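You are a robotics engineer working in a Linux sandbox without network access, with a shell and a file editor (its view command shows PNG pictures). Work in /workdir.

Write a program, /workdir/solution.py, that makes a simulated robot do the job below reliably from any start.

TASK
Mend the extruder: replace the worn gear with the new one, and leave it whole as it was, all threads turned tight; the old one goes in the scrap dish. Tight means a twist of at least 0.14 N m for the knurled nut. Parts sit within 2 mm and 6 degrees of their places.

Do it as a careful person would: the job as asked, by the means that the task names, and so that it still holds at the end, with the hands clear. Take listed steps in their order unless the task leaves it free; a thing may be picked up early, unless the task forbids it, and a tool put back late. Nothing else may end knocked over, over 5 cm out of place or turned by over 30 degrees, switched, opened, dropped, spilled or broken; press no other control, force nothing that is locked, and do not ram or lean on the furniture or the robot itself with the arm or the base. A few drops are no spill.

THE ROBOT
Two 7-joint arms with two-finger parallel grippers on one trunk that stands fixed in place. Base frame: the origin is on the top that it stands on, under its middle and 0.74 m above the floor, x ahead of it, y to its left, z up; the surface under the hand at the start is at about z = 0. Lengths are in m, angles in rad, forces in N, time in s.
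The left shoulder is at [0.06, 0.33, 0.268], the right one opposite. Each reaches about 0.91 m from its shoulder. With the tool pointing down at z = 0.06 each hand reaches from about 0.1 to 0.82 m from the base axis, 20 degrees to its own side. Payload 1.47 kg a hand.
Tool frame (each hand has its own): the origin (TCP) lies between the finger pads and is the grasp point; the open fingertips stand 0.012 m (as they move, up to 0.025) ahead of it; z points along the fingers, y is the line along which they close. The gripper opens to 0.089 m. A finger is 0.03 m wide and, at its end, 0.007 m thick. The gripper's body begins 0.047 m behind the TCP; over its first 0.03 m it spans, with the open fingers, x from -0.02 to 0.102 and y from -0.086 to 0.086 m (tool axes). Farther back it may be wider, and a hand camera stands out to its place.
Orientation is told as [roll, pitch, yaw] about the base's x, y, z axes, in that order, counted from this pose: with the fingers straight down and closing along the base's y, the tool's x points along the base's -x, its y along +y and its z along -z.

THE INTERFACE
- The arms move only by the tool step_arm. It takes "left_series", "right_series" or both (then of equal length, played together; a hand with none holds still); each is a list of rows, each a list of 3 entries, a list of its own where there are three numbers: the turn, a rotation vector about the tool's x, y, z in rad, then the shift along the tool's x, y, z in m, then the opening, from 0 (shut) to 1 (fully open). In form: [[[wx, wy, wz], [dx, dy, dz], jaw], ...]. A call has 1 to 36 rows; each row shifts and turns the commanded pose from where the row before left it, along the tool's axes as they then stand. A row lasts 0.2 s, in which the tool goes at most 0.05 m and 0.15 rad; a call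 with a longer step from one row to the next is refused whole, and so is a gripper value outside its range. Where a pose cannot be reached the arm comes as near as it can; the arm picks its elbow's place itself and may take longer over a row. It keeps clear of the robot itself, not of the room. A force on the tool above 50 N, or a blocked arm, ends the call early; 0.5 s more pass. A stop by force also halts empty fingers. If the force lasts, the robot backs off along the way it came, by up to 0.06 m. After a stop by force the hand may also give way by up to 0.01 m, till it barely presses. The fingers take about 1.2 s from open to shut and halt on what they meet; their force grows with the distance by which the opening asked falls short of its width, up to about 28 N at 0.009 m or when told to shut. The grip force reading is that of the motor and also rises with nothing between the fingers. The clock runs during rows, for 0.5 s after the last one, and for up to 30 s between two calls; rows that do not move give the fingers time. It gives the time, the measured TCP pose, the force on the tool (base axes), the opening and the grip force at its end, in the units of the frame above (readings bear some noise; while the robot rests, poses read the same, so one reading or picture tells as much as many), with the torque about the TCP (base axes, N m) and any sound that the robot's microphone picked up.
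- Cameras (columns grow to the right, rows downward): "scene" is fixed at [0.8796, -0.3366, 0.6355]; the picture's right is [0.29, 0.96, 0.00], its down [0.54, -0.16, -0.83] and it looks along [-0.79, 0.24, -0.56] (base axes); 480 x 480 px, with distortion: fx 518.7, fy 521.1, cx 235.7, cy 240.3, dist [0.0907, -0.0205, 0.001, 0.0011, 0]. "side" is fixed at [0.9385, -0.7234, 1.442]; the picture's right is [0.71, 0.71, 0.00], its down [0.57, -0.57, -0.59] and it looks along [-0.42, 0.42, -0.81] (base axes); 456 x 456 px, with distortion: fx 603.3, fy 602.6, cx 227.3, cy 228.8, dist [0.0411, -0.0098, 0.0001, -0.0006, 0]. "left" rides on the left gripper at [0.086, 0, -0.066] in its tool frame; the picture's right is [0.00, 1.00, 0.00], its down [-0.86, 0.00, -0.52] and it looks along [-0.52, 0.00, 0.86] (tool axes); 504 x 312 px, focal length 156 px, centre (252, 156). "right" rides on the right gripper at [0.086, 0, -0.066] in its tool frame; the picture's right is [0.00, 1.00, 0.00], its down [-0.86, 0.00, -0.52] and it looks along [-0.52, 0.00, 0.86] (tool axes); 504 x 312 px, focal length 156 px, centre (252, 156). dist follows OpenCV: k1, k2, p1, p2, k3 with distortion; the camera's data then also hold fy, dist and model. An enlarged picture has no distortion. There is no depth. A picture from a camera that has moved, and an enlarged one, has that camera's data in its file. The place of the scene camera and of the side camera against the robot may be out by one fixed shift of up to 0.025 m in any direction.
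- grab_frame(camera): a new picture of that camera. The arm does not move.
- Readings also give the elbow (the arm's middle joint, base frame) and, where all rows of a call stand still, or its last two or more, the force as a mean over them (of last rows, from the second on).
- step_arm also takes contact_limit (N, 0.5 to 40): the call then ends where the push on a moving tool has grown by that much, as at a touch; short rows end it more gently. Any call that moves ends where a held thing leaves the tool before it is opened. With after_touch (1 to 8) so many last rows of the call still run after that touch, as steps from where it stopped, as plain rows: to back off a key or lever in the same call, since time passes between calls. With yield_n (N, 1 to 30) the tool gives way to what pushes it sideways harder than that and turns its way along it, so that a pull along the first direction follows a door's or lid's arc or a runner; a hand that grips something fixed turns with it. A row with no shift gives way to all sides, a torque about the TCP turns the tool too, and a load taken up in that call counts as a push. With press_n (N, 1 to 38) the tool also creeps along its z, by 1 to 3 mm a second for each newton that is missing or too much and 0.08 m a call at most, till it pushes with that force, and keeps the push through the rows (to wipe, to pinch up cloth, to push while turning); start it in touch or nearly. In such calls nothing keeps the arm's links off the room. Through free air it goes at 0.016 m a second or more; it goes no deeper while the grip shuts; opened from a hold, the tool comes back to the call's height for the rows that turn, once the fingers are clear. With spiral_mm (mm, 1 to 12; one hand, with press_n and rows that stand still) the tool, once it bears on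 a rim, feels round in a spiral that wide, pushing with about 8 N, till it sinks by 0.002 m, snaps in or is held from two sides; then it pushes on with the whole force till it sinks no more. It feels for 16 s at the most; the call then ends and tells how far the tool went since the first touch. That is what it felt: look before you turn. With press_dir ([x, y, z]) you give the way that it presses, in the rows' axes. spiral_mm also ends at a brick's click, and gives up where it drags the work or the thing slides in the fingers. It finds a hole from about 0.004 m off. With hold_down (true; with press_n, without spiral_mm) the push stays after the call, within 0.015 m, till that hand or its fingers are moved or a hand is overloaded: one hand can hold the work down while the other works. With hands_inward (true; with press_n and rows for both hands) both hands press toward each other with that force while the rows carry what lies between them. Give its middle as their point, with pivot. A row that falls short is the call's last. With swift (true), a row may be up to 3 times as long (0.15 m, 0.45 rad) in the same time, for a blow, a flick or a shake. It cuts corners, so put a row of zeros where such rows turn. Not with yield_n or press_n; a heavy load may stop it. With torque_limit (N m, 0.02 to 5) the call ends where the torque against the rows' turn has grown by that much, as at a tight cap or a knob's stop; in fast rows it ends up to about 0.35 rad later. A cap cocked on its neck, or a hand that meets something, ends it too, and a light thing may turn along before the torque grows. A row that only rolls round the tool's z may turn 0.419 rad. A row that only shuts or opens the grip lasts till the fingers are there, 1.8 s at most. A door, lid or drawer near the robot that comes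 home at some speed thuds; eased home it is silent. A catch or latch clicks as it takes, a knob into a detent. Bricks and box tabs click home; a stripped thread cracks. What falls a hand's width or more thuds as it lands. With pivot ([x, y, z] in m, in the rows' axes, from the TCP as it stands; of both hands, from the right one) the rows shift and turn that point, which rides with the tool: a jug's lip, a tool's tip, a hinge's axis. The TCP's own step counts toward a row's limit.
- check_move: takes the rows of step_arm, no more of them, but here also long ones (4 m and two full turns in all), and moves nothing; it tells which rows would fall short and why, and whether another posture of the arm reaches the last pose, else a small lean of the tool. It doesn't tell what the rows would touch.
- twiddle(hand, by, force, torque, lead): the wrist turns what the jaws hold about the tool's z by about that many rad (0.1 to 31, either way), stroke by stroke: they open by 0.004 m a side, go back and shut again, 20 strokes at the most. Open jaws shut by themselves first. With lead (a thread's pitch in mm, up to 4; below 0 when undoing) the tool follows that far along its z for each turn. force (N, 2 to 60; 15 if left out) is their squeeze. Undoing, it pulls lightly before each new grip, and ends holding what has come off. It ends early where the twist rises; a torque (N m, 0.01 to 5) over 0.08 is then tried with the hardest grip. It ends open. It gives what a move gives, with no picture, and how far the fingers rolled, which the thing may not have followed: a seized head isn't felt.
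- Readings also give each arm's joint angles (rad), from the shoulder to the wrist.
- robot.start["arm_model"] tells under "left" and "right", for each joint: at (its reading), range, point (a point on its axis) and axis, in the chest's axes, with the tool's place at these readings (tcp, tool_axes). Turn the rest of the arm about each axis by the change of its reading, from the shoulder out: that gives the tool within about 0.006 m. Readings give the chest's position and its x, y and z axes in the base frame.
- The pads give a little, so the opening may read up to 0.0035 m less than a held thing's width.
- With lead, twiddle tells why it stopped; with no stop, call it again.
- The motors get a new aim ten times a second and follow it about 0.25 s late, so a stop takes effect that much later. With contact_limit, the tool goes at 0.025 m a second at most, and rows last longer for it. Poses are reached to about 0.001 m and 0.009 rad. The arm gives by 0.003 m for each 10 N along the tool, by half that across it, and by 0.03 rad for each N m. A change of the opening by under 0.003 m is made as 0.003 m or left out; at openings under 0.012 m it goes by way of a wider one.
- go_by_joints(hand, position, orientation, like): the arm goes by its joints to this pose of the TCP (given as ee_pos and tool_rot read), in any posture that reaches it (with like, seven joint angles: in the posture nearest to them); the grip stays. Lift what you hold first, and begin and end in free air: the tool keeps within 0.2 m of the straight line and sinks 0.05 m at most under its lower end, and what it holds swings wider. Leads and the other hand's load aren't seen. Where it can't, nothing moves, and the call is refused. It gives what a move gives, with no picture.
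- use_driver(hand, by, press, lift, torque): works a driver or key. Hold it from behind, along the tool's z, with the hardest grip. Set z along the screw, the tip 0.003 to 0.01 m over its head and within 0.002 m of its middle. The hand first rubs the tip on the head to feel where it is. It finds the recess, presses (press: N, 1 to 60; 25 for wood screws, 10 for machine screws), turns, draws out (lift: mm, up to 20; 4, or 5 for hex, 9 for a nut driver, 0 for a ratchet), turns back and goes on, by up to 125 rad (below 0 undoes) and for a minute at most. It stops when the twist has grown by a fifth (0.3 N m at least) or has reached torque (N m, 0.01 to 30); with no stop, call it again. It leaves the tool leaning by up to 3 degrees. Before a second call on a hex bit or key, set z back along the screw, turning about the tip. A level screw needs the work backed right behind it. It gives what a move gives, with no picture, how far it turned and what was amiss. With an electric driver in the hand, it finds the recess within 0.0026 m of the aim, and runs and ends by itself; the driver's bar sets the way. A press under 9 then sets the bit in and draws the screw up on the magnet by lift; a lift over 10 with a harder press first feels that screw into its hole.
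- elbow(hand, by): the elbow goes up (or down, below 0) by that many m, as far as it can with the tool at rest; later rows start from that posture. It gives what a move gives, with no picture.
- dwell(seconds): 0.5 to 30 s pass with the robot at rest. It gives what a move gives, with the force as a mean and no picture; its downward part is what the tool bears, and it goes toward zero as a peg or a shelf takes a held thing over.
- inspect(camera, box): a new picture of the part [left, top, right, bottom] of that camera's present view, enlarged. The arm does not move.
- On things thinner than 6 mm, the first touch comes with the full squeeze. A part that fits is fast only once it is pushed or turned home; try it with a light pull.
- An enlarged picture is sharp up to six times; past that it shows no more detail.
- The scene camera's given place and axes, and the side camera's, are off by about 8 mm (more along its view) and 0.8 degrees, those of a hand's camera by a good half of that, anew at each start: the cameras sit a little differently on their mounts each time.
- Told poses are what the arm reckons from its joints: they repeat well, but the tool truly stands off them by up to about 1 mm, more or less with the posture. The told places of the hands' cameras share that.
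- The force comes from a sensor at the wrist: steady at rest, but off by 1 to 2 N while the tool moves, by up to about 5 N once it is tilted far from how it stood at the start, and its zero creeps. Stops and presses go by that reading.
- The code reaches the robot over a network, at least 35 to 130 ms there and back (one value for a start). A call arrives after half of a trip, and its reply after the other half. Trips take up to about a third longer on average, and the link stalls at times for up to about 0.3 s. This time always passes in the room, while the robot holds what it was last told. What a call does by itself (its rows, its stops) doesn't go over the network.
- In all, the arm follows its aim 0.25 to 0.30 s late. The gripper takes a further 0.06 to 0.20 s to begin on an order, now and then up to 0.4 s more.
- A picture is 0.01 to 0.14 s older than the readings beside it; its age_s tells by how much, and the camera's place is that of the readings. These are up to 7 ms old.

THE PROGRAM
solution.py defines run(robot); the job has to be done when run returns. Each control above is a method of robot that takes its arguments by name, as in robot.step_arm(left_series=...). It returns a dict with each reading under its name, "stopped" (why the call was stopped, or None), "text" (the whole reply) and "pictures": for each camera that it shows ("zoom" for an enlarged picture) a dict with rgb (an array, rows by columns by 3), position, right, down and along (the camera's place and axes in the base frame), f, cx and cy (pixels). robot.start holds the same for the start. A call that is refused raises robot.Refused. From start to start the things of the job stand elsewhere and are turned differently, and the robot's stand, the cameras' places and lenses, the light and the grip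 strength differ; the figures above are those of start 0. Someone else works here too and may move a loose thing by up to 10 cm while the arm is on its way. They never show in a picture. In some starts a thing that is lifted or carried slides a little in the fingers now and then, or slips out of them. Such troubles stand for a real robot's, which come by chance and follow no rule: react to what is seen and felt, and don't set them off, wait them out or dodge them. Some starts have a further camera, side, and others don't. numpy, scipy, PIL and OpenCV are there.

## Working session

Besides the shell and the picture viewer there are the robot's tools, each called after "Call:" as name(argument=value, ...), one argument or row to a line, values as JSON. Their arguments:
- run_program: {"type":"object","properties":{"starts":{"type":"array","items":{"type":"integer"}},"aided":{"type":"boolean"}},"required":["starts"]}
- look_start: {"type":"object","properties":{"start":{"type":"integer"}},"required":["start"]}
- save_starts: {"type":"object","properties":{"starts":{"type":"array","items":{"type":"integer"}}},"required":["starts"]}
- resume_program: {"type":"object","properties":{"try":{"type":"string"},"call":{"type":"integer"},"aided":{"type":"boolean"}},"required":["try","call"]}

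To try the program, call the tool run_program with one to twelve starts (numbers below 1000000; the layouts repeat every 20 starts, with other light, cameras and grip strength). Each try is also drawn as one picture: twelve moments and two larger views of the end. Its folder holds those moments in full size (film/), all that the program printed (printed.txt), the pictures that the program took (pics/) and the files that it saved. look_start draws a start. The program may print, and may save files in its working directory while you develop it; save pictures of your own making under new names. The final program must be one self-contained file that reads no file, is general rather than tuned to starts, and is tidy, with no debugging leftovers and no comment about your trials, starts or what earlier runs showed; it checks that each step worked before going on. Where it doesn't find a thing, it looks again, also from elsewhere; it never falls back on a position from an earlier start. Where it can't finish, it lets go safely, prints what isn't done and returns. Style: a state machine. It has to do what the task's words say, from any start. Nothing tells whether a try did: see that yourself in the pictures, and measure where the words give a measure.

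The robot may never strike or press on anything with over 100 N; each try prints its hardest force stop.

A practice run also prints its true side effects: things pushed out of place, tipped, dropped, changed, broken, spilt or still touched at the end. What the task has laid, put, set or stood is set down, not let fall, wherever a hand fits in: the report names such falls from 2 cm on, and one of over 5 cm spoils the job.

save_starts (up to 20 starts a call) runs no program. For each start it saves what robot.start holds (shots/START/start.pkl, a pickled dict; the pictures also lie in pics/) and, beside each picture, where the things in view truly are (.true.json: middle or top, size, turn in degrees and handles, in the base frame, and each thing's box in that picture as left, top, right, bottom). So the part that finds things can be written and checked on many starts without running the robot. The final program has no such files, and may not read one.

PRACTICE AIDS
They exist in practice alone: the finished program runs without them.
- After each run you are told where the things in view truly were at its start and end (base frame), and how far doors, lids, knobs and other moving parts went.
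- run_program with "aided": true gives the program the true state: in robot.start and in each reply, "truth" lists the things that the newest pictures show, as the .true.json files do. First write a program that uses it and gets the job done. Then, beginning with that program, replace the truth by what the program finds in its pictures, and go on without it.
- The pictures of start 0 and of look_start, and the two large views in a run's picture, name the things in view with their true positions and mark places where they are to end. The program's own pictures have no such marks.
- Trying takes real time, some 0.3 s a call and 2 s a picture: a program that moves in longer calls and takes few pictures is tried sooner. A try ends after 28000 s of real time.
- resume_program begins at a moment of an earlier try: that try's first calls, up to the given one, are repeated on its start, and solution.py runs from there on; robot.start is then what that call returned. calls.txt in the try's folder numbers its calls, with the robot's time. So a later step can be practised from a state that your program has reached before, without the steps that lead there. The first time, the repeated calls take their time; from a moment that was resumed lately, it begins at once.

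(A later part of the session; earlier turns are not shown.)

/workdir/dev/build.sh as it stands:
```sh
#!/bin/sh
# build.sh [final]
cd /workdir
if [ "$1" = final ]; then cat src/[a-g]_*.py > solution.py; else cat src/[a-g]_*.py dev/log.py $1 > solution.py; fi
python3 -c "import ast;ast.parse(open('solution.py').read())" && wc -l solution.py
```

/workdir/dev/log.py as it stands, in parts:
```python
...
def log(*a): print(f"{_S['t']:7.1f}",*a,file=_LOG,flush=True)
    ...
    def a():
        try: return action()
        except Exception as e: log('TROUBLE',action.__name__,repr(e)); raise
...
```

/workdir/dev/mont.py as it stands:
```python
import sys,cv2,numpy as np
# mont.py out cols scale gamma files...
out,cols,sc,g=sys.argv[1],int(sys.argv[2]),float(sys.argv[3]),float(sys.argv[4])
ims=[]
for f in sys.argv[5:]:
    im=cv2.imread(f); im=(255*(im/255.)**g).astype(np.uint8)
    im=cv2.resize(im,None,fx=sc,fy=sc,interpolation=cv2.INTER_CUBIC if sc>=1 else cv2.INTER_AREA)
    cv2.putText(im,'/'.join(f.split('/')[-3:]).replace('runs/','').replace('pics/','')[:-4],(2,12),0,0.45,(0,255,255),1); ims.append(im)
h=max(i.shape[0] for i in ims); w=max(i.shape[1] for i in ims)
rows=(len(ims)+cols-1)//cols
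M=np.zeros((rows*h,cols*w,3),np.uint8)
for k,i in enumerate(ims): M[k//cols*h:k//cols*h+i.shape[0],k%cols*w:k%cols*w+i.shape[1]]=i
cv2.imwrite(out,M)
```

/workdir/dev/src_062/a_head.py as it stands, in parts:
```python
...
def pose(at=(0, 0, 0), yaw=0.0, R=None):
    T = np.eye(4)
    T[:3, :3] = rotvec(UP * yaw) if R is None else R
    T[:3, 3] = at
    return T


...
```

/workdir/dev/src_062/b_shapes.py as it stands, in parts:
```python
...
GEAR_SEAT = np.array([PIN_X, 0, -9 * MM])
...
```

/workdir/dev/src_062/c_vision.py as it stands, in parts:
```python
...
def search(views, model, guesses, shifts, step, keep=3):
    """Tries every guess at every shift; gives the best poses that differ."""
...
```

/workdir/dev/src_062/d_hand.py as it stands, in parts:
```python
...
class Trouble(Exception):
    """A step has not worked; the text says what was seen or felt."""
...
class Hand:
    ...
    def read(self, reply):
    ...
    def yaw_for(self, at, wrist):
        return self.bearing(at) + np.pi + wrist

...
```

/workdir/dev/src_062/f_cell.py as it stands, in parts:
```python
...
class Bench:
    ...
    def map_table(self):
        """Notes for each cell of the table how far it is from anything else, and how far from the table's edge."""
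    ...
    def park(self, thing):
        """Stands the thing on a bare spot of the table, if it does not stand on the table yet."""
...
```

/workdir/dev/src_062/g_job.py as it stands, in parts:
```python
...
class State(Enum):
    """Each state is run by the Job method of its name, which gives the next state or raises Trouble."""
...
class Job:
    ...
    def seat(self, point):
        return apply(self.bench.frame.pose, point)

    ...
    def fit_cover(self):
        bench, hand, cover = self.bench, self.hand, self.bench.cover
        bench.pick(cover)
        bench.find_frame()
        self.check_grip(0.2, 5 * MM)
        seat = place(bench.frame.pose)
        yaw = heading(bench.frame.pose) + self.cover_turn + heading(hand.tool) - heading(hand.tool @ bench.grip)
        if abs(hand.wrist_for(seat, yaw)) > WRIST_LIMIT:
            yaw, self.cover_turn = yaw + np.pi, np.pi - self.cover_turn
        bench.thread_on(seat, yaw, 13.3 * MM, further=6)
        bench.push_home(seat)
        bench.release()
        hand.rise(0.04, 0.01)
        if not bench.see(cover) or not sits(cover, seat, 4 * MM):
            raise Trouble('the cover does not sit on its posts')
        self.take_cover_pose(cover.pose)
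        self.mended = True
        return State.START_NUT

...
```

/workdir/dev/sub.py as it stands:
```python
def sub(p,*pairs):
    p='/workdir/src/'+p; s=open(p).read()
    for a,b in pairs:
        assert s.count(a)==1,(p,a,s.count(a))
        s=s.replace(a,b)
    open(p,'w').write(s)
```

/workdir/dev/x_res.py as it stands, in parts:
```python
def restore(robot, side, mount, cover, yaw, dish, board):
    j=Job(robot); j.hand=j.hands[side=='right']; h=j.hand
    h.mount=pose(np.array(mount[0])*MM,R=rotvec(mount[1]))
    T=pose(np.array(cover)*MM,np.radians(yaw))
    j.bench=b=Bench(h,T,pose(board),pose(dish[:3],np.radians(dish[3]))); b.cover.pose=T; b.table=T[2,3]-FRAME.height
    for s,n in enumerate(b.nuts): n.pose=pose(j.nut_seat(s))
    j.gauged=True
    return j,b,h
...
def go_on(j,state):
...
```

```bash
cd /workdir; python3 dev/mont.py /tmp/m139.png 3 1.0 1.0 runs/062_start139/v/0015.png runs/062_start139/v/0050.png runs/062_start139/v/0076.png runs/062_start139/v/0088.png runs/062_start139/v/0096.png runs/062_start139/v/0106.png; ls shots | head -30; cat shots/0/pics/*scene.true.json 2>/dev/null | head -80
```

```text
0
1
10
11
12
13
14
15
16
17
18
19
2
3
4
5
6
7
70
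8
86
88
9
{"time_s": 0.0, "things": [{"name": "extruder", "centre": [0.271, -0.154, 0.045], "size": [0.112, 0.084, 0.09], "yaw": 110.0, "tilt": 0, "foot_top_z": [0.0, 0.09], "box": [189, 306, 272, 372]}, {"name": "new gear", "centre": [0.434, 0.093, 0.015], "size": [0.034, 0.034, 0.017], "yaw": 76.0, "tilt": 0, "foot_top_z": [0.006, 0.023], "box": [406, 363, 432, 387]}, {"name": "extruder cover", "centre": [0.269, -0.15, 0.08], "size": [0.092, 0.046, 0.008], "yaw": 110.0, "tilt": 0, "foot_top_z": [0.076, 0.084], "box": [201, 285, 265, 327]}, {"name": "knurled nut", "centre": [0.282, -0.185, 0.09], "size": [0.022, 0.022, 0.013], "yaw": 110.0, "tilt": 0, "foot_top_z": [0.084, 0.097], "box": [207, 302, 221, 316]}, {"name": "knurled nut", "centre": [0.257, -0.115, 0.09], "size": [0.022, 0.022, 0.013], "yaw": 110.0, "tilt": 0, "foot_top_z": [0.084, 0.097], "box": [245, 283, 258, 297]}, {"name": "worn gear", "centre": [0.267, -0.145, 0.067], "size": [0.034, 0.034, 0.017], "yaw": 110.0, "tilt": 0, "foot_top_z": [0.058, 0.075], "box": [224, 300, 246, 316]}, {"name": "scrap dish", "top": [0.332, 0.079, 0.01], "size": [0.066, 0.066], "yaw": 135.0}, {"name": "parts board", "centre": [0.409, 0.098, 0.009], "size": [0.11, 0.19, 0.017], "yaw": 87.0, "tilt": 0, "foot_top_z": [0.0, 0.017], "box": [359, 320, 482, 430]}, {"name": "scrap dish", "centre": [0.332, 0.079, 0.017], "size": [0.075, 0.075, 0.022], "yaw": -45.0, "tilt": 0, "foot_top_z": [0.006, 0.028], "box": [347, 307, 404, 356]}]}
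```

View /tmp/m139.png

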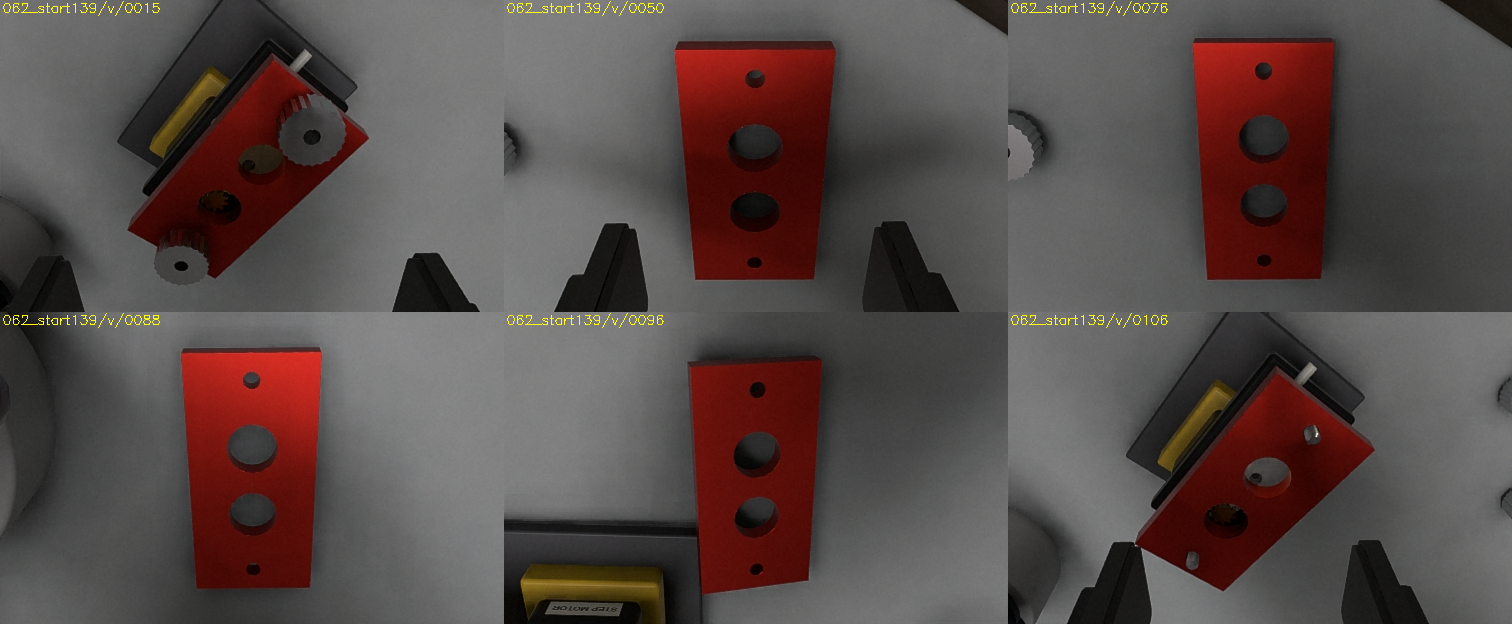

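```bash
cd /workdir; cat dev/x_res.py dev/x_98.py; grep -n "WRIST_LIMIT =" src/*.py; grep -n " 57[0-9]\.[0-9]\| 56[0-9]\.[0-9]" runs/062_start139/calls.txt | cut -c1-100; dev/sh 062_start139 570 611 150; grep -n "patch" runs/062_start139/log.txt | sed 's/  */ /g' | cut -c1-120
```

```text
def restore(robot, side, mount, cover, yaw, dish, board):
    j=Job(robot); j.hand=j.hands[side=='right']; h=j.hand
    h.mount=pose(np.array(mount[0])*MM,R=rotvec(mount[1]))
    T=pose(np.array(cover)*MM,np.radians(yaw))
    j.bench=b=Bench(h,T,pose(board),pose(dish[:3],np.radians(dish[3]))); b.cover.pose=T; b.table=T[2,3]-FRAME.height
    for s,n in enumerate(b.nuts): n.pose=pose(j.nut_seat(s))
    j.gauged=True
    return j,b,h
def r29(robot):
    return restore(robot,'right',([-2.3,2.53,-6.28],[-0.0035,0.0033,-0.0018]),[343.3,-124,83.01],105,(0.302,0.133,0.025,97),(0.393,0.165,0))
def go_on(j,state):
    self=j; tries=Counter()
    try:
        while state is not State.DONE and tries[state, self.stud] < TRIES:
            tries[state, self.stud] += 1
            following = self.attempt(getattr(self, state.name.lower()))
            if following is None and self.bench is not None:
                self.attempt(self.bench.recover)
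            state = following or state
    except Lost as lost:
        print(lost)
    self.attempt(self.let_go); self.attempt(self.withdraw); print(state)
def run(robot):
    j,b,h=restore(robot,'left',([-0.44,-6.5,-5.5],[-0.0107,-0.009,0.0107]),[349.0,-212.3,82.6],85.7,(0.258,0.046,0.0234,51.6),(0.39,0.1,0))
    b.table=-0.0016
    b.map_table(); j.mended=True
    b.nuts[0].pose=pose((0.28,-0.30,0.013)); b.nuts[0].strayed=True
    b.nuts[1].pose=pose((0.3693,-0.0907,0.0113))
    go_on(j,State.START_NUT)
src/d_hand.py:6:FULL_OPENING, FINGERTIP, HAND_LENGTH, WRIST_LIMIT = 0.0887, 0.0245, 0.25, 2.45
366:366 562.1 s step_arm
367:367 565.0 s step_arm
368:368 568.4 s step_arm
369:369 570.2 s step_arm
370:370 571.4 s step_arm
371:371 575.2 s step_arm
372:372 579.1 s step_arm
373:373 579.2 s inspect
 570.2 . r [165.2 -73.5 68.1] y-2.62 wr-2.13 F [0.9 0. 0.2] w 0.0 
 570.2 TROUBLE fit_cover Trouble('the cover lay hemmed in')
 570.2 STATE recover 0
 571.4 . r [165.3 -73.4 68.1] y-2.62 wr-2.13 F [1.2 0.2 0.3] w 0.0081 
 575.2 . r [164.6 -74.1 146.2] y-2.62 wr-1.73 F [ 0.8 -0.2 0. ] w 0.0081 
 575.2 STATE fit_cover 0
 575.2 z [146, 146, 146, 145, 145, 145, 145, 145, 145, 145, 145, 145, 145, 145, 145, 145, 145]
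 579.1 . r [170.4 -69.9 144.7] y2.13 wr-2.59 F [0.4 0. 0.1] w 0.0081 
 579.1 accept cover v96 True q0.98 [168.66 -68.26 12. ] yaw 121.6 tilt [-10.9 -7.2]
 580.9 . r [170.5 -69.9 144.6] y2.13 wr-2.59 F [ 0.4 -0.1 -0.3] w 0.0595 
 581.9 . r [160.6 -73.3 145.2] y2.12 wr-2.78 F [ 0.6 -0.4 0.4] w 0.0595 
 586.2 . r [160.4 -73.1 52.4] y2.12 wr-2.96 F [0.8 0.3 0.2] w 0.0595 
 587.9 . r [165.6 -70.9 28.9] y2.12 wr-3.06 F [ 0.8 -0.3 0.2] w 0.0595 
 587.9 accept cover v97 True q0.94 [168.51 -69.2 11.87] yaw 121.8 tilt [-10.9 -7.1]
 588.9 . r [165.6 -72. 28.4] y2.12 wr-3.05 F [1. 0.1 0. ] w 0.0595 
 590.8 . r [165.4 -71.5 29.1] y2.12 wr-3.05 F [ 0.4 -1.3 4.5] w 0.046 
 592.8 . r [165.3 -72.2 48.4] y2.12 wr-2.93 F [ 0.7 0.1 -0.4] w 0.046 
 592.8 grip cover v98 True q0.95 [ 0.42 -0.18 -17.76] yaw 0.4 tilt [-0.1 -0.3] | at [168.14 -69.24 31.21]
 592.8 CARRY cover [165. -72. 48.] -> [154. -1. 145.]
 592.8 z [48, 75, 103, 103, 103, 128, 128, 128, 128, 128, 128, 128, 128, 128, 128, 145]
 596.8 . r [154.4 -0.3 145.2] y-2.62 wr-1.21 F [ 0.5 -0.2 -0.5] w 0.046 
 596.8 accept extruder v99 True q0.65 [206.98 28.95 82.79] yaw 29.9 tilt [0. 0.]
 596.8 grip cover v100 True q0.96 [ 0.34 -0.23 -17.74] yaw 0.4 tilt [-0.1 -0.3] | at [153.97 -0.28 126.99]
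 596.8 THREAD_ON [206.98 28.95 82.79]
 596.8 CARRY cover [154. -0. 145.] -> [207. 29. 118.]
 596.8 z [144, 144, 127, 127, 127, 127, 127]
 599.1 . r [208.3 28.8 128.1] y-2.62 wr-1.04 F [ 1.4 0. -0.6] w 0.046 
 600.1 . r [206.7 28.6 118.1] y-2.63 wr-1.04 F [ 0.7 -0.2 -0.5] w 0.046 
 600.1 AIM [206.98 28.95 97.59]
 601.1 . r [208. 29.4 115.1] y-2.63 wr-1.03 F [ 0.7 -0.3 -0.4] w 0.046 
 601.1 grip cover v101 True q0.93 [ 0.35 -0.2 -17.76] yaw 0.5 tilt [-0. -0.4] | at [207.09 29.45 97.72]
 602.3 . r [207.5 28. 115. ] y-2.62 wr-1.03 F [ 0.5 -0.2 -0.6] w 0.046 
 602.3 grip cover v102 True q0.96 [ 0.34 -0.2 -17.74] yaw 0.5 tilt [-0.1 -0.5] | at [206.6 28.33 97.41]
 603.5 . r [207.8 28.9 115.1] y-2.63 wr-1.03 F [ 0.5 -0.1 -0.5] w 0.046 
 603.5 grip cover v103 True q0.94 [ 0.33 -0.19 -17.73] yaw 0.5 tilt [-0.1 -0.5] | at [206.98 28.98 97.47]
 605.5 . r [207.9 28.7 110. ] y-2.63 wr-1.02 F [ 0.8 0. -0.3] w 0.046 
 605.5 caught at 9.48
 607.4 . r [208.3 29.3 101.3] y-2.63 wr-1.00 F [0.3 0.4 0.3] w 0.046 r 6  FORCE 
 607.4 grip cover v104 True q0.95 [ 0.3 -0.19 -17.7 ] yaw 0.5 tilt [-0.1 -0.5] | at [207.39 29.38 83.42]
 607.4 home at 0.62
 609.0 . r [208.3 29.3 101.3] y-2.63 wr-1.00 F [0.3 0.1 0.5] w 0.0595 
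 609.0 z [101, 109, 117, 125, 133, 141]
 610.6 . r [208.3 28.4 141.3] y-2.63 wr-1.04 F [0.6 0.1 0.2] w 0.0595 
 610.6 accept cover v105 True q0.96 [207.04 29.33 83.14] yaw -150.2 tilt [ 0.2 -0. ]
 610.6 STATE start_nut 0
 610.6 z [141, 141, 142, 143, 144, 145]
4: 0.0 patch red v0 q0.81 [198.15 26.07 83.7 ] yaw 29.2 tilt [0. 0.]
5: 0.0 patch red v0 q0.51 [232.5 38.72 83.7 ] yaw 120.4 tilt [0. 0.]
6: 0.0 patch red v0 q0.00 
7: 0.0 patch red v0 q0.81 [203.22 35.38 83.7 ] yaw 29.5 tilt [0. 0.]
8: 0.0 patch green v0 q0.79 [212.53 207.11 25. ] yaw 85.9 tilt [0. 0.]
9: 0.0 patch green v0 q0.65 [236.04 205.88 25. ] yaw 90.0 tilt [0. 0.]
10: 0.0 patch green v0 q0.00 
11: 0.0 patch green v0 q0.85 [211.58 216.88 25. ] yaw 176.3 tilt [0. 0.]
12: 0.0 patch blue v0 q0.95 [270.14 216.74 6. ] yaw 10.7 tilt [0. 0.]
13: 0.0 patch blue v0 q0.97 [283.5 216.53 6. ] yaw 11.0 tilt [0. 0.]
14: 0.0 patch blue v0 q0.48 [326.99 225.54 6. ] yaw 100.4 tilt [0. 0.]
15: 0.0 patch blue v0 q0.98 [267.33 225. 6. ] yaw 11.2 tilt [0. 0.]
21: 4.0 patch red v1 q0.93 [209.41 29.72 83.7 ] yaw 28.8 tilt [0. 0.]
22: 4.0 patch red v2 q0.93 [210.28 29.69 83.7 ] yaw 29.4 tilt [0. 0.]
269: 373.9 patch green v55 q0.94 [220.7 211.5 24. ] yaw 176.3 tilt [0. 0.]
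270: 373.9 patch green v56 q0.95 [220.81 211.26 24. ] yaw 176.0 tilt [0. 0.]
285: 396.9 patch green v59 q0.94 [220.52 211.86 24. ] yaw 176.5 tilt [0. 0.]
286: 396.9 patch green v60 q0.94 [220.7 211.3 24. ] yaw 176.1 tilt [0. 0.]
676: 898.7 patch green v145 q0.94 [220.58 211.38 24. ] yaw 176.7 tilt [0. 0.]
677: 898.7 patch green v146 q0.94 [220.95 211.13 24. ] yaw 176.0 tilt [0. 0.]
```

```bash
cd /workdir; cat src/d_hand.py
```

```text
# ---------------------------------------------------------------- the hand

FLIP = pose(R=np.diag([-1.0, 1.0, -1.0]))
FULL_OPENING, FINGERTIP, HAND_LENGTH, WRIST_LIMIT = 0.0887, 0.0245, 0.25, 2.45
FINGER_CORNERS = np.array([(-0.015, 0, FINGERTIP), (0.015, 0, FINGERTIP)])


class Trouble(Exception):
    """A step has not worked; the text says what was seen or felt."""


class Lost(Exception):
    """A thing has been looked for everywhere in vain."""


def pointing_down(at, yaw, pitch=0.0):
    return pose(at, R=rotvec(UP * yaw) @ rotvec(Y * pitch)) @ FLIP


def raised(T, by):
    return pose(UP * by) @ T


def at_height(T, z):
    return raised(T, z - T[2, 3])


def clearance(tool, opening, points):
    """How far the pads, the fingers, their links and the body with the camera keep off the points."""
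    x, y, z = apply(inverse(tool), points).T[:, :, None]
    middle_x, half_x, half_y, front = np.array([(0, 0.016, opening / 2 + 0.009, 0.026),
                                                (0, 0.016, opening / 2 + 0.017, 0.008),
                                                (0, 0.022, opening / 2 + 0.04, -0.012),
                                                (0.05, 0.072, 0.086, -0.045)]).T
    return np.maximum(np.maximum(abs(x - middle_x) - half_x, abs(y) - half_y), z - front).min()


def steps_through(poses):
    steps = [inverse(a) @ b for a, b in zip(poses, poses[1:])]
    return [(turn_of(step), place(step)) for step in steps]


class Hand:
    """An arm; camera is the told pose of its camera on the tool, and mount the correction of that."""

    def __init__(self, robot, side):
        self.robot, self.side = robot, side
        self.sign = 1 if side == 'left' else -1
        self.shoulder, self.other_shoulder = (np.array([0.06, y * self.sign, 0.268]) for y in (0.33, -0.33))
        self.read(robot.start)
        self.lens = View(robot.grab_frame(camera=side)['pictures'][side])
        self.camera, self.mount = inverse(self.tool) @ self.lens.told, np.eye(4)
        self.opening = min(self.width, FULL_OPENING)

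    def read(self, reply):
        def reading(name):
            return np.array(reply[f'{self.side}_{name}'], float)
        self.tool = pose(reading('ee_pos'), R=Rotation.from_euler('xyz', reading('tool_rot')).as_matrix()) @ FLIP
        self.force = reading('contact_force')
        self.width = float(reading('grip_width'))
        self.joints = reading('joint angles')
        self.wrist = self.joints[6] * self.sign
        self.stopped = reply.get('stopped')
        return reply

    def series(self, steps):
        rows = [[turn.tolist(), shift.tolist(), self.opening / FULL_OPENING] for turn, shift in steps]
        return {f'{self.side}_series': rows}

    def play(self, steps, **options):
        """Plays (turn, shift) steps and tells whether all ran. Only a call with a limit may end early."""
        for first in range(0, len(steps), 36):
            self.read(self.robot.step_arm(**self.series(steps[first:first + 36]), **options))
            if self.stopped and not options:
                raise Trouble(self.stopped)
            if self.stopped:
                return False
        return True

    def follow(self, poses, **options):
        return self.play(steps_through(poses), **options)

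    def line_to(self, goal, step):
        """Poses on the straight way to one that is near in its turn."""
        shift, turn = place(goal) - place(self.tool), turn_of(goal @ inverse(self.tool))
        count = int(max(length(shift) / step, length(turn) / 0.14)) + 1
        return [nudged(self.tool, np.r_[shift, turn] * i / count) for i in range(count + 1)]

    def move(self, goal, step=0.04, **options):
        return self.follow(self.line_to(goal, step), **options)

    def is_at(self, goal):
        return length(place(goal) - place(self.tool)) < 4 * MM and length(turn_of(goal @ inverse(self.tool))) < 0.06

    def rise(self, by, step=0.04, **options):
        return self.move(raised(self.tool, by), step, **options)

    def bearing(self, at):
        return np.arctan2(at[..., 1] - self.shoulder[1], at[..., 0] - self.shoulder[0])

    def wrist_for(self, at, yaw):
        """About how the wrist stands when the hand is at that place with that yaw."""
        return wrap(yaw - self.bearing(at) - np.pi)

    def yaw_for(self, at, wrist):
        return self.bearing(at) + np.pi + wrist

    def arc_to(self, goal, step):
        """Poses on an arc about the shoulder, turning the way round that the wrist allows."""
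        def polar(T, wrist):
            at = place(T)
            lean = turn_of(inverse(pointing_down(ZERO, self.yaw_for(at, wrist))) @ T)
            return np.r_[self.bearing(at), length(flat(at - self.shoulder)), at[2], wrist, lean]

        def tool(bearing, reach, z, wrist, *lean):
            at = flat(self.shoulder) + reach * radial(bearing) + UP * z
            return pointing_down(at, self.yaw_for(at, wrist)) @ pose(R=rotvec(lean))
        now = self.wrist + wrap(self.wrist_for(place(self.tool), heading(self.tool)) - self.wrist)
        a, b = polar(self.tool, now), polar(goal, self.wrist_for(place(goal), heading(goal)))
        bearing, reach, z, wrist, *lean = b - a
        far, turn = length([bearing * max(a[1], b[1]), reach, z]), abs(bearing + wrist) + length(lean)
        return [tool(*way) for way in np.linspace(a, b, int(max(far / step, turn / 0.14)) + 2)]

    def travel(self, goal):
        self.follow(self.arc_to(goal, 0.04))

    def spin(self, by, lead=0.0, step=0.41, **options):
        """Rolls about the tool's axis, anticlockwise from above, and rises by lead with each turn."""
        count = int(abs(by) / step) + 1
        return self.play([(-UP * by / count, -UP * lead * by / count / TURN)] * count, **options)

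    def could_play(self, steps):
        return 'fall short' not in self.robot.check_move(**self.series(steps))['text']

    def free_turn(self, wrist):
        """The roll toward that angle of the wrist, as far as the rest of the robot leaves room for it."""
        for by in (wrist - self.wrist) * np.linspace(1, 0.15, 7):
            if self.could_play([(-UP * (by + 0.15 * np.sign(by)) / 6, ZERO)] * 6):
                return by
        return 0.0

    def unwind(self):
        """Takes the arm back to its usual posture, high over the table, if its shoulder has wound up."""
        if abs(self.joints[2]) < 1.4:
            return False
        self.rise(0.28 - self.tool[2, 3])
        usual = self.joints * (1, 0, 0, 1, 0, 1, 1) + np.eye(7)[0] * self.joints[2]
        orientation = Rotation.from_matrix((self.tool @ FLIP)[:3, :3]).as_euler('xyz')
        with suppress(self.robot.Refused):
            self.read(self.robot.go_by_joints(hand=self.side, position=place(self.tool).tolist(),
                                              orientation=orientation.tolist(), like=usual.tolist()))
        return True

    def grip(self, opening):
        self.opening = opening
        self.play([(ZERO, ZERO)])

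    def look(self, points=None):
        """A picture, enlarged on the points if there are any. The camera's place also tells the tool's."""
        if points is None:
            picture = self.robot.grab_frame(camera=self.side)['pictures'][self.side]
        else:
            seen = apply(inverse(self.tool @ self.camera @ self.mount), points)
            size = self.lens.size
            uv = size / 2 + self.lens.f * seen[:, :2] / np.maximum(seen[:, 2:], MM)
            half = np.clip((np.ptp(uv, axis=0) / size).max(), 1 / 6, 1) * size / 2
            middle = np.clip((uv.min(0) + uv.max(0)) / 2, half, size - half)
            window = [int(round(x)) for x in np.r_[middle - half, middle + half]]
            picture = self.robot.inspect(camera=self.side, box=window)['pictures']['zoom']
        view = View(picture, self.mount, self.lens.cast)
        self.tool = view.told @ inverse(self.camera)
        return view

    def ease_to(self, goal):
        """A small move that always ends from the same side, so that the joints' play repeats."""
        self.follow([self.tool, pose(np.array([1.5, 1.5, 2]) * MM) @ goal, goal])

    def twiddle(self, **options):
        self.read(self.robot.twiddle(hand=self.side, **options))
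        self.opening = self.width
        return self.stopped or ''


def around(T, half, below=0.0, above=0.0):
    """The corners of a box round a part."""
    return apply(T, [(x, y, z) for x in (-half[0], half[0]) for y in (-half[1], half[1]) for z in (-below, above)])
```

```bash
cd /workdir; python3 - <<'E'
import glob,re
for f in sorted(glob.glob('runs/0[5-6]*/log.txt')):
    t=open(f).read()
    c=re.search(r'calibrated.*yaw (\S+)',t); a=re.findall(r'accept cover v\d+ True .*yaw (\S+)',t)
    if c and a:
        d=(float(a[-1])-float(c.group(1))+180)%360-180
        if abs(d)>20: print(f,d, t.count('TROUBLE fit_cover'), t.count('TROUBLE park_cover'))
E
cat dev/sub.py
```

```text
runs/053_start86/log.txt 31.19999999999999 0 0
runs/060_start112/log.txt -90.6 0 0
runs/062_start139/log.txt -178.6 4 0
def sub(p,*pairs):
    p='/workdir/src/'+p; s=open(p).read()
    for a,b in pairs:
        assert s.count(a)==1,(p,a,s.count(a))
        s=s.replace(a,b)
    open(p,'w').write(s)
```

```bash
cd /workdir; python3 - <<'E'
import sys; sys.path.insert(0,'dev')
from sub import sub
sub('g_job.py',("""            yaw, self.cover_turn = yaw + np.pi, np.pi - self.cover_turn
""","""            cover.yaw = hand.yaw_for(seat, np.pi / 2)
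            bench.park(cover)
            cover.yaw += np.pi
            raise Trouble('the cover has to be taken from its other end to go back the same way round')
"""))
E
cat > dev/x_139.py <<'E'
def run(robot):
    j,b,h=restore(robot,'right',([-1.26,-3.71,-1.27],[0.0014,0.0045,0.0041]),[206.45,29.2,82.79],30.0,(0.2207,0.2113,0.024,176),(0.27,0.22,0))
    b.map_table()
    b.cover.pose=pose((0.1687,-0.0683,0.012),np.radians(121.6)); b.cover.strayed=True; b.cover.raked=True
    b.new_gear.pose=pose(j.seat(GEAR_SEAT)); b.old_gear.pose=pose((0.2207,0.2113,0.024))
    b.nuts[0].pose=pose(N0); b.nuts[1].pose=pose(N1)
    go_on(j,State.FIT_COVER)
E
grep -n "accept nut" runs/062_start139/log.txt | sed 's/  */ /g' | awk '$2>160 && $2<335 || $2>610 && $2<630 || $2>755 && $2<770' | cut -c1-120; grep "accept extruder" runs/062_start139/log.txt | head -3
```

```text
129: 175.8 accept nut v28 True q1.00 [349.32 -14.87 11.22] yaw -173.6 tilt [0. 0.]
136: 179.7 accept nut v30 True q0.96 [237.65 48.07 95.89] yaw 15.9 tilt [-0.1 0. ]
141: 184.4 accept nut v31 True q0.96 [237.88 48.48 96.15] yaw 16.0 tilt [-0. -0.]
145: 188.7 accept nut v32 True q0.95 [237.87 48.21 95.51] yaw 16.1 tilt [ 0.2 -0.1]
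151: 203.4 accept nut v33 True q0.96 [237.44 48.03 96.19] yaw 26.2 tilt [ 0.2 -0.2]
157: 218.1 accept nut v34 True q0.92 [237.38 47.8 97.35] yaw 37.1 tilt [ 0.1 -0.2]
163: 228.1 accept nut v35 True q0.95 [237.6 48.16 97.76] yaw 48.3 tilt [ 0.1 -0.2]
169: 238.2 accept nut v36 True q0.92 [238.02 47.62 98.76] yaw 58.1 tilt [ 0.2 -0.3]
175: 247.9 accept nut v37 True q0.93 [237.91 47.73 99.04] yaw 68.1 tilt [ 0.1 -0.2]
181: 258.0 accept nut v38 True q0.93 [238.63 47.1 99.66] yaw 79.5 tilt [ 0. -0.2]
187: 264.3 accept nut v39 True q0.96 [239.09 47.23 99.96] yaw 91.5 tilt [0.2 0. ]
207: 303.4 accept nut v41 True q0.64 [322.48 83.6 21.07] yaw -134.9 tilt [-3.6 -4.8]
213: 313.5 accept nut v42 True q0.96 [320.77 79.48 11.72] yaw -135.6 tilt [ 0. -0.1]
227: 329.9 accept nut v45 True q0.77 [345.57 -90.65 11.63] yaw -121.2 tilt [-0.1 0.2]
488: 621.7 accept nut v108 True q0.97 [348.69 -15.43 9.9 ] yaw -173.6 tilt [0.2 0.2]
580: 760.1 accept nut v126 True q0.89 [345.02 -91.09 10.8 ] yaw -121.3 tilt [0.1 0.1]
585: 768.0 accept nut v127 True q1.00 [345.15 -90.29 11.69] yaw -121.3 tilt [ 0. -0.1]
  422.5    accept extruder v68 True q0.88 [206.45  29.22  82.79] yaw 30.0 tilt [0. 0.]
  443.4    accept extruder v74 True q0.80 [205.73  29.16  82.79] yaw 30.0 tilt [0. 0.]
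  596.8    accept extruder v99 True q0.65 [206.98  28.95  82.79] yaw 29.9 tilt [0. 0.]
```

```bash
cd /workdir; sed -i 's/pose(N0)/pose((0.349,-0.015,0.0112))/; s/pose(N1)/pose((0.3455,-0.0906,0.0116))/' dev/x_139.py; cat dev/x_res.py dev/x_139.py > /tmp/h.py; dev/build.sh /tmp/h.py
```

```text
1808 solution.py
```

Call:
resume_program(
  try="062_start139",
  call=371,
)

```text
start 139: the program ran to its end; ended at 954 s after 279 calls; force stops 0; side effects: none; picture: runs/063_start139/film.png
truly, at the start (base frame, m): extruder middle [0.204, 0.028, 0.045], turned 29.0 degrees; new gear middle [0.353, 0.193, 0.015], turned -131.0 degrees; extruder cover middle [0.207, 0.03, 0.08], turned 29.0 degrees; knurled nut middle [0.175, 0.013, 0.09], turned 29.0 degrees; knurled nut middle [0.24, 0.048, 0.09], turned 29.0 degrees; worn gear middle [0.213, 0.033, 0.067], turned 29.0 degrees; scrap dish top [0.221, 0.21, 0.01], turned -94.0 degrees; orange t-shirt middle [0.285, 0.616, 0.026], its own corners (two of the hem, then the upper outer ends) [[0.374, 0.569, 0.002], [0.257, 0.687, 0.002], [0.238, 0.665, 0.016], [0.307, 0.542, 0.001]], the middle of its top edge [0.177, 0.68, 0.008], 20% lying open; parts board middle [0.278, 0.219, 0.009], turned 101.0 degrees; scrap dish middle [0.221, 0.21, 0.017], turned 86.0 degrees
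truly, at the end (base frame, m): extruder middle [0.205, 0.024, 0.045], turned 30.0 degrees; new gear middle [0.214, 0.029, 0.067], turned -160.0 degrees; extruder cover middle [0.209, 0.026, 0.08], turned 30.0 degrees; knurled nut middle [0.176, 0.008, 0.09], turned 132.0 degrees; knurled nut middle [0.241, 0.045, 0.09], turned 153.0 degrees; worn gear middle [0.221, 0.21, 0.019], turned -48.0 degrees; scrap dish top [0.221, 0.21, 0.01], turned -94.0 degrees; scrap dish middle [0.221, 0.21, 0.017], turned 86.0 degrees; parts board middle [0.278, 0.219, 0.009], turned 101.0 degrees; orange t-shirt middle [0.285, 0.616, 0.026], its own corners (two of the hem, then the upper outer ends) [[0.374, 0.569, 0.002], [0.257, 0.687, 0.002], [0.238, 0.665, 0.016], [0.307, 0.542, 0.001]], the middle of its top edge [0.177, 0.68, 0.008], 20% lying open
fit_cover: the cover has to be taken from its other end to go back the same way round
State.DONE
```

```bash
cd /workdir; cp -r src dev/src_063; dev/tr 062_start126 14; echo; dev/tr 062_start127 14; echo; grep -n "TROUBLE\|THREAD_ON\|caught\|AIM" runs/062_start133/log.txt | sed 's/  */ /g' | cut -c1-120
```

```text
 389.7 z [54, 77, 99, 122, 145, 145, 145, 145, 145, 145, 145, 145, 145, 145, 145, 114, 84, 69, 69, 84, 114, 114, 114, 139, 139, 139, 139, 13
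 406.9 . r [201.5 -50.3 143.1] y-3.10 wr-1.09 ex0.03 F [ 0. 0.1 -0.1] w 0.0345 
 406.9 accept extruder v77 True q0.73 [261.89 -47.53 83.44] yaw -178.0 tilt [0. 0.]
 406.9 grip new gear v78 True q0.68 [ 0.54 0.47 -18.57] yaw 9.7 tilt [22.2 1. ] | at [201.18 -51.11 124.29]
 406.9 spot new gear [ 0.265 0.045 -0.0003]
 406.9 CARRY new gear [202. -51. 143.] -> [268. 52. 69.]
 406.9 z [142, 142, 138, 138, 138, 138, 138, 123, 113, 113, 93, 68, 68]
 410.3 . r [268.2 53.1 69.1] y-2.05 wr0.05 ex0.12 F [-0.4 0.3 -0.2] w 0.0345 
 410.3 grip new gear v79 True q0.70 [ 0.44 0.48 -18.44] yaw 9.7 tilt [22.1 1. ] | at [265.38 45.97 52.23]
 414.0 . r [268.1 51.7 33.5] y-2.04 wr0.06 ex0.13 F [-0.2 -0.1 0.4] w 0.0345 r 15  FORCE 
 415.4 . r [268.1 51.7 33.4] y-2.04 wr0.06 ex0.13 F [-0.2 0.1 0. ] w 0.0465 
 415.4 z [33, 43, 53, 63, 73]
 416.8 . r [268.2 51.8 73.4] y-2.04 wr0.05 ex0.12 F [-0.4 0.1 -0.1] w 0.0465 
 416.8 accept new gear v80 True q0.98 [264.94 44.45 16.69] yaw -107.0 tilt [0.6 0.3]
 416.8 TROUBLE fit_gear Trouble('the new gear did not lie well in the fingers')

 362.1 z [60, 88, 116, 145, 145, 145, 145, 145, 145, 145, 145, 114, 84, 70, 80, 110, 110, 110, 130, 135, 135, 135, 130, 135, 135, 135, 135, 
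 368.9 . r [ 443.2 -135.4 145.2] y-1.24 wr1.45 ex0.10 F [ 0.6 -0.4 0.1] w 0.0336 
 368.9 accept extruder v63 True q0.72 [422.53 -78.48 83.46] yaw 108.9 tilt [0. 0.]
 368.9 grip new gear v64 True q0.80 [ 0.38 -0.3 -10.9 ] yaw 129.6 tilt [-0. -0.5] | at [ 442.9 -135.51 134.52]
 368.9 spot new gear [ 0.44 0.07 -0.0005]
 368.9 CARRY new gear [ 443. -135. 145.] -> [441. 70. 62.]
 368.9 z [145, 145, 132, 132, 132, 132, 132, 117, 117, 112, 112, 102, 102, 102, 72, 62, 62, 62]
 383.3 . r [441.4 70.3 63.1] y-2.28 wr-0.12 ex0.22 F [ 0.7 -0.5 0. ] w 0.0336 
 383.3 grip new gear v65 True q0.74 [ 0.36 -0.31 -6.05] yaw 129.6 tilt [-0.1 -0.3] | at [440.61 70.54 56.78]
 397.2 . r [440.2 69.4 25.3] y-2.29 wr-0.15 ex0.23 F [ 0.6 -0.8 0.4] w 0.0336 r 15  FORCE 
 398.4 . r [440.2 69.4 25.2] y-2.29 wr-0.15 ex0.23 F [ 0.7 -0.8 -0.1] w 0.0464 
 398.4 z [25, 33, 41, 49, 57, 65]
 400.0 . r [440.5 69.1 65.4] y-2.29 wr-0.13 ex0.22 F [ 0.9 -0.6 0.3] w 0.0464 
 400.0 accept new gear v66 True q0.99 [440.03 69.3 17.31] yaw -1.6 tilt [-0.2 0.5]
 400.0 TROUBLE fit_gear Trouble('the new gear did not lie well in the fingers')

290: 345.4 THREAD_ON [ 238.3 -123.04 75.15]
295: 349.1 AIM [ 238.3 -123.04 91.15]
303: 354.5 caught at 9.82
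332: 382.6 THREAD_ON [ 242.89 -129.28 84.15]
337: 385.7 AIM [ 242.89 -129.28 98.95]
346: 391.7 AIM [ 243.69 -129.28 98.95]
355: 397.6 AIM [ 243.29 -128.59 98.95]
364: 403.6 AIM [ 242.49 -128.59 98.95]
373: 410.1 AIM [ 242.09 -129.28 98.95]
378: 413.9 AIM [ 242.49 -129.97 98.95]
385: 418.8 AIM [ 243.29 -129.97 98.95]
392: 423.4 TROUBLE fit_cover Trouble('the cover does not find its way on')
401: 427.0 THREAD_ON [ 242.21 -127.72 84.15]
406: 430.1 AIM [ 242.21 -127.72 98.95]
412: 434.1 caught at 9.23
442: 460.1 THREAD_ON [ 266.4 -155.96 97.15]
446: 462.7 AIM [ 266.4 -155.96 104.05]
458: 475.9 caught at 3.27
532: 598.8 THREAD_ON [ 218.5 -100.27 97.15]
536: 601.4 AIM [ 218.5 -100.27 104.05]
548: 614.6 caught at 3.33
```

```bash
cd /workdir; grep "accept extruder\|calibrated\|accept cover" runs/062_start133/log.txt | sed 's/  */ /g' | cut -c1-120; dev/sh 062_start133 378 436 140
```

```text
 30.6 calibrated [ 0.43 -1.19 5.74] [-0.0089 0.0063 0.0075] [ 243.52 -129.02 82.82] yaw 128.2 tilt [0.2 0.2] misfit 1.03
 47.0 accept cover v15 True q0.80 [ 243.71 -128.75 82.77] yaw 128.3 tilt [0.9 0.3]
 158.5 accept cover v29 True q0.76 [ 243.12 -129.23 83.11] yaw 128.5 tilt [1.3 0.6]
 267.7 accept cover v43 True q0.85 [ 242.56 -127.78 83.21] yaw 130.8 tilt [-0.1 0.2]
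 273.2 accept cover v44 True q0.90 [ 242.19 -127.49 82.99] yaw 130.5 tilt [ 0.1 -0.2]
 288.5 accept cover v47 True q0.93 [470.39 -94.52 6.99] yaw 130.4 tilt [ 0.1 -0.2]
 345.4 accept extruder v64 True q0.90 [ 242.2 -127.6 84.15] yaw 130.5 tilt [0. 0.]
 361.3 accept extruder v70 True q0.79 [ 241.97 -127.43 84.15] yaw 130.5 tilt [0. 0.]
 363.8 accept cover v72 True q0.95 [470.31 -94.7 6.12] yaw 130.4 tilt [ 0.1 -0.4]
 372.0 accept cover v73 True q0.83 [470.29 -94.75 7.48] yaw 130.4 tilt [ 0. -0.1]
 382.6 accept extruder v75 True q0.50 [ 242.89 -129.28 84.15] yaw 130.4 tilt [0. 0.]
 427.0 accept extruder v94 True q0.57 [ 242.21 -127.72 84.15] yaw 130.4 tilt [0. 0.]
 439.2 accept cover v99 True q0.88 [ 242.88 -128.47 84.11] yaw 130.5 tilt [-0.1 0.2]
 440.5 accept cover v100 True q0.91 [ 242.83 -127.86 82.85] yaw 130.7 tilt [0.9 0.2]
 580.2 accept cover v118 True q0.80 [ 241.63 -128.14 82.8 ] yaw 129.8 tilt [1. 0.5]
 717.7 accept cover v136 True q0.75 [ 242.02 -126.78 83.09] yaw 128.1 tilt [0.8 0.3]
 720.1 accept cover v138 True q0.74 [ 242.27 -127.37 83.63] yaw 128.3 tilt [0.7 0.3]
 382.6 . l [202.2 -81. 144.9] y2.28 wr0.37 F [ 0.7 -0.3 -0.6] w 0.0459 
 382.6 accept extruder v75 True q0.50 [ 242.89 -129.28 84.15] yaw 130.4 tilt [0. 0.]
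 382.6 grip cover v76 True q0.92 [ 0.08 0. -17.3 ] yaw -0.1 tilt [ 0. -0.3] | at [202.85 -81.28 127.76]
 382.6 THREAD_ON [ 242.89 -129.28 84.15]
 382.6 CARRY cover [203. -81. 145.] -> [ 243. -129. 119.]
 382.6 z [145, 145, 128, 128, 128, 128, 128]
 384.7 . l [ 243.2 -128.8 128.9] y2.27 wr0.43 F [ 1. 0.2 -0.7] w 0.0459 
 385.7 . l [ 242.6 -130. 118.5] y2.28 wr0.46 F [ 0.4 -0.1 -1. ] w 0.0459 
 385.7 AIM [ 242.89 -129.28 98.95]
 386.7 . l [ 242.7 -128.2 115.6] y2.28 wr0.46 F [ 0.7 -0.1 -0.6] w 0.0459 
 386.7 grip cover v77 True q0.90 [ 0.03 0.01 -17.25] yaw -0.0 tilt [ 0.1 -0.2] | at [ 243. -128.12 98.69]
 387.8 . l [ 242.2 -130.2 116.5] y2.28 wr0.46 F [ 0.7 -0.1 -0.8] w 0.0459 
 387.8 grip cover v78 True q0.89 [ 0.03 -0.01 -17.27] yaw -0.1 tilt [ 0. -0.2] | at [ 242.48 -130.07 99.47]
 388.9 . l [ 243. -129.6 116.2] y2.28 wr0.46 F [ 0.6 -0.3 -0.5] w 0.0459 
 388.9 grip cover v79 True q0.87 [ 0. -0.01 -17.22] yaw -0.1 tilt [ 0.1 -0.3] | at [ 243.53 -129.51 98.97]
 390.7 . l [ 243.1 -129.5 114. ] y2.28 wr0.46 F [0.1 0.3 0.7] w 0.0459 r 6  FORCE 
 391.7 . l [ 243. -129.2 117.4] y2.28 wr0.45 F [ 0.5 -0.2 -1. ] w 0.0459 
 391.7 AIM [ 243.69 -129.28 98.95]
 392.7 . l [ 244.1 -129.8 116.8] y2.27 wr0.45 F [ 0.3 -0.1 -0.8] w 0.0459 
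 392.7 grip cover v80 True q0.89 [ 0.01 0. -17.24] yaw -0.1 tilt [ 0. -0.2] | at [ 244.51 -129.49 99.65]
 393.8 . l [ 243.5 -129.1 116.1] y2.28 wr0.45 F [ 0.6 -0.1 -0.6] w 0.0459 
 393.8 grip cover v81 True q0.88 [ 0.02 0.01 -17.28] yaw -0.1 tilt [-0. -0.2] | at [ 243.61 -128.83 98.83]
 394.9 . l [ 243.4 -129.5 115.7] y2.28 wr0.46 F [ 0.6 -0.1 -0.5] w 0.0459 
 394.9 grip cover v82 True q0.88 [ 0. -0.01 -17.25] yaw -0.1 tilt [-0. -0.2] | at [ 243.66 -129.34 98.3 ]
 396.7 . l [ 243.3 -129.5 114.2] y2.28 wr0.46 F [0.7 0. 0.5] w 0.0459 r 5  FORCE 
 397.6 . l [ 243.3 -129.1 117.4] y2.28 wr0.45 F [ 0.7 -0.2 -0.9] w 0.0459 
 397.6 AIM [ 243.29 -128.59 98.95]
 398.6 . l [ 243.4 -129.5 117.2] y2.27 wr0.46 F [ 0.6 -0.3 -0.9] w 0.0459 
 398.6 grip cover v83 True q0.91 [ 0.02 -0.01 -17.25] yaw -0.1 tilt [ 0. -0.1] | at [ 243.76 -129.31 99.99]
 399.7 . l [ 242.3 -127.8 115.2] y2.28 wr0.46 F [ 0.3 -0.2 -1. ] w 0.0459 
 399.7 grip cover v84 True q0.90 [ 0.02 0. -17.24] yaw -0.1 tilt [-0. -0.1] | at [ 242.55 -128.06 98.08]
 400.9 . l [ 243.6 -129.3 116.2] y2.28 wr0.45 F [ 0.4 -0.1 -0.7] w 0.0459 
 400.9 grip cover v85 True q0.89 [ 0.03 0.01 -17.29] yaw -0.1 tilt [-0. -0.1] | at [ 243.94 -129.37 99.31]
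 402.6 . l [ 243.6 -129.2 114.1] y2.28 wr0.46 F [ 0.5 -0.1 0.3] w 0.0459 r 5  FORCE 
 403.6 . l [ 243.4 -129.1 117.7] y2.28 wr0.45 F [ 0.4 0. -0.7] w 0.0459 
 403.6 AIM [ 242.49 -128.59 98.95]
 404.6 . l [ 242.6 -128.7 115.8] y2.28 wr0.46 F [ 0.4 -0.3 -0.6] w 0.0459 
 404.6 grip cover v86 True q0.89 [ 0.02 0. -17.21] yaw -0.1 tilt [-0. -0.1] | at [ 242.95 -128.65 98.82]
 405.7 . l [ 241.8 -128.2 116.4] y2.27 wr0.44 F [ 0.6 -0.1 -0.7] w 0.0459 
 405.7 grip cover v87 True q0.89 [ 0.03 0.03 -17.25] yaw -0.1 tilt [-0.1 -0.1] | at [ 242.12 -128.18 99.28]
 406.8 . l [ 241.9 -128.6 116.1] y2.28 wr0.46 F [ 0.6 -0.1 -0.7] w 0.0459 
 406.8 grip cover v88 True q0.89 [ 0.02 -0.01 -17.24] yaw -0.1 tilt [-0. -0.2] | at [ 242.53 -128.67 99.1 ]
 408.9 . l [ 241.8 -128.4 113.4] y2.28 wr0.46 F [0.1 0.5 0.1] w 0.0459 r 6  FORCE 
 410.1 . l [ 242.8 -128.7 118. ] y2.28 wr0.45 F [ 0.7 -0.2 -0.5] w 0.0459 
 410.1 AIM [ 242.09 -129.28 98.95]
 411.1 . l [ 241.5 -129.2 115.5] y2.28 wr0.46 F [ 0.7 -0.2 -0.6] w 0.0459 
 411.1 grip cover v89 True q0.89 [ 0.03 -0.02 -17.24] yaw -0.1 tilt [-0. -0.2] | at [ 241.88 -129.23 98.29]
 412.8 . l [ 241.7 -129. 113.5] y2.28 wr0.46 F [0.6 0.4 0.1] w 0.0459 r 5  FORCE 
 413.9 . l [ 241.5 -128.7 118.3] y2.28 wr0.46 F [ 0.6 -0.2 -0.7] w 0.0459 
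 413.9 AIM [ 242.49 -129.97 98.95]
 414.9 . l [ 243. -130.7 116.3] y2.27 wr0.45 F [ 0.5 0. -0.7] w 0.0459 
 414.9 grip cover v90 True q0.89 [ 0.03 0. -17.26] yaw -0.1 tilt [-0.1 -0.1] | at [ 243.52 -130.69 98.95]
 416.1 . l [ 241.9 -130.2 115.5] y2.28 wr0.47 F [ 0.6 -0.4 -0.9] w 0.0459 
 416.1 grip cover v91 True q0.88 [ 0.02 0. -17.23] yaw -0.1 tilt [-0.1 -0.1] | at [ 242.38 -129.82 98.35]
 417.8 . l [ 242.1 -130.4 113.9] y2.28 wr0.47 F [ 0.7 -0.3 0.4] w 0.0459 r 5  FORCE 
 418.8 . l [ 241.7 -129.7 117.3] y2.28 wr0.47 F [ 0.6 0. -0.9] w 0.0459 
 418.8 AIM [ 243.29 -129.97 98.95]
 419.7 . l [ 243.3 -130.6 117.1] y2.28 wr0.46 F [ 0.7 -0.2 -0.8] w 0.0459 
 419.7 grip cover v92 True q0.90 [ 0.03 0. -17.24] yaw -0.1 tilt [-0.1 -0.1] | at [ 243.88 -130.32 99.96]
 420.9 . l [ 242.8 -130.2 115.3] y2.27 wr0.45 F [ 0.4 0.2 -0.6] w 0.0459 
 420.9 grip cover v93 True q0.88 [ 0.05 0.01 -17.25] yaw -0.1 tilt [-0.1 -0.2] | at [ 243.3 -130.17 98.16]
 422.4 . l [ 242.9 -130.4 114. ] y2.27 wr0.45 F [ 0.5 -0.3 0.5] w 0.0459 r 4  FORCE 
 423.4 . l [ 242.7 -130. 117.3] y2.27 wr0.45 F [ 0.6 -0.3 -0.9] w 0.0459 
 423.4 TROUBLE fit_cover Trouble('the cover does not find its way on')
 423.4 STATE recover 0
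 425.2 . l [ 243. -130.1 145.1] y2.27 wr0.42 F [ 0.8 0.1 -0.8] w 0.0459 
 425.2 STATE fit_cover 0
 425.2 CARRY cover [ 243. -130. 145.] -> [204. -84. 145.]
 425.2 z [145, 145, 145, 145, 145, 145, 145]
 427.0 . l [203.7 -83.3 144.7] y2.28 wr0.38 F [ 0.7 -0.2 -0.8] w 0.0459 
 427.0 accept extruder v94 True q0.57 [ 242.21 -127.72 84.15] yaw 130.4 tilt [0. 0.]
 427.0 grip cover v95 True q0.94 [ 0.09 -0.01 -17.29] yaw -0.1 tilt [-0.1 -0.2] | at [203.97 -83.19 127.77]
 427.0 THREAD_ON [ 242.21 -127.72 84.15]
 427.0 CARRY cover [204. -83. 145.] -> [ 242. -128. 119.]
 427.0 z [145, 145, 128, 128, 128, 128, 128]
 429.1 . l [ 241.7 -127.4 129. ] y2.28 wr0.44 F [ 0.5 -0.5 -0.8] w 0.0459 
 430.1 . l [ 241.8 -128.6 118.5] y2.28 wr0.46 F [ 0.2 0. -0.8] w 0.0459 
 430.1 AIM [ 242.21 -127.72 98.95]
 431.1 . l [ 242.1 -127.9 116.9] y2.28 wr0.45 F [ 0.6 0. -1.1] w 0.0459 
 431.1 grip cover v96 True q0.91 [ 0.04 0.01 -17.25] yaw -0.1 tilt [-0.1 -0.1] | at [ 242.61 -127.51 99.63]
 432.2 . l [ 241.9 -127.7 116. ] y2.28 wr0.46 F [ 0.6 -0.1 -0.7] w 0.0459 
 432.2 grip cover v97 True q0.91 [ 0.01 0.01 -17.22] yaw -0.1 tilt [-0.1 -0.1] | at [ 242.42 -127.68 98.73]
 434.1 . l [ 242.4 -127.9 110.6] y2.28 wr0.46 F [ 0.6 0. -0.6] w 0.0459 
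 434.1 caught at 9.23
```

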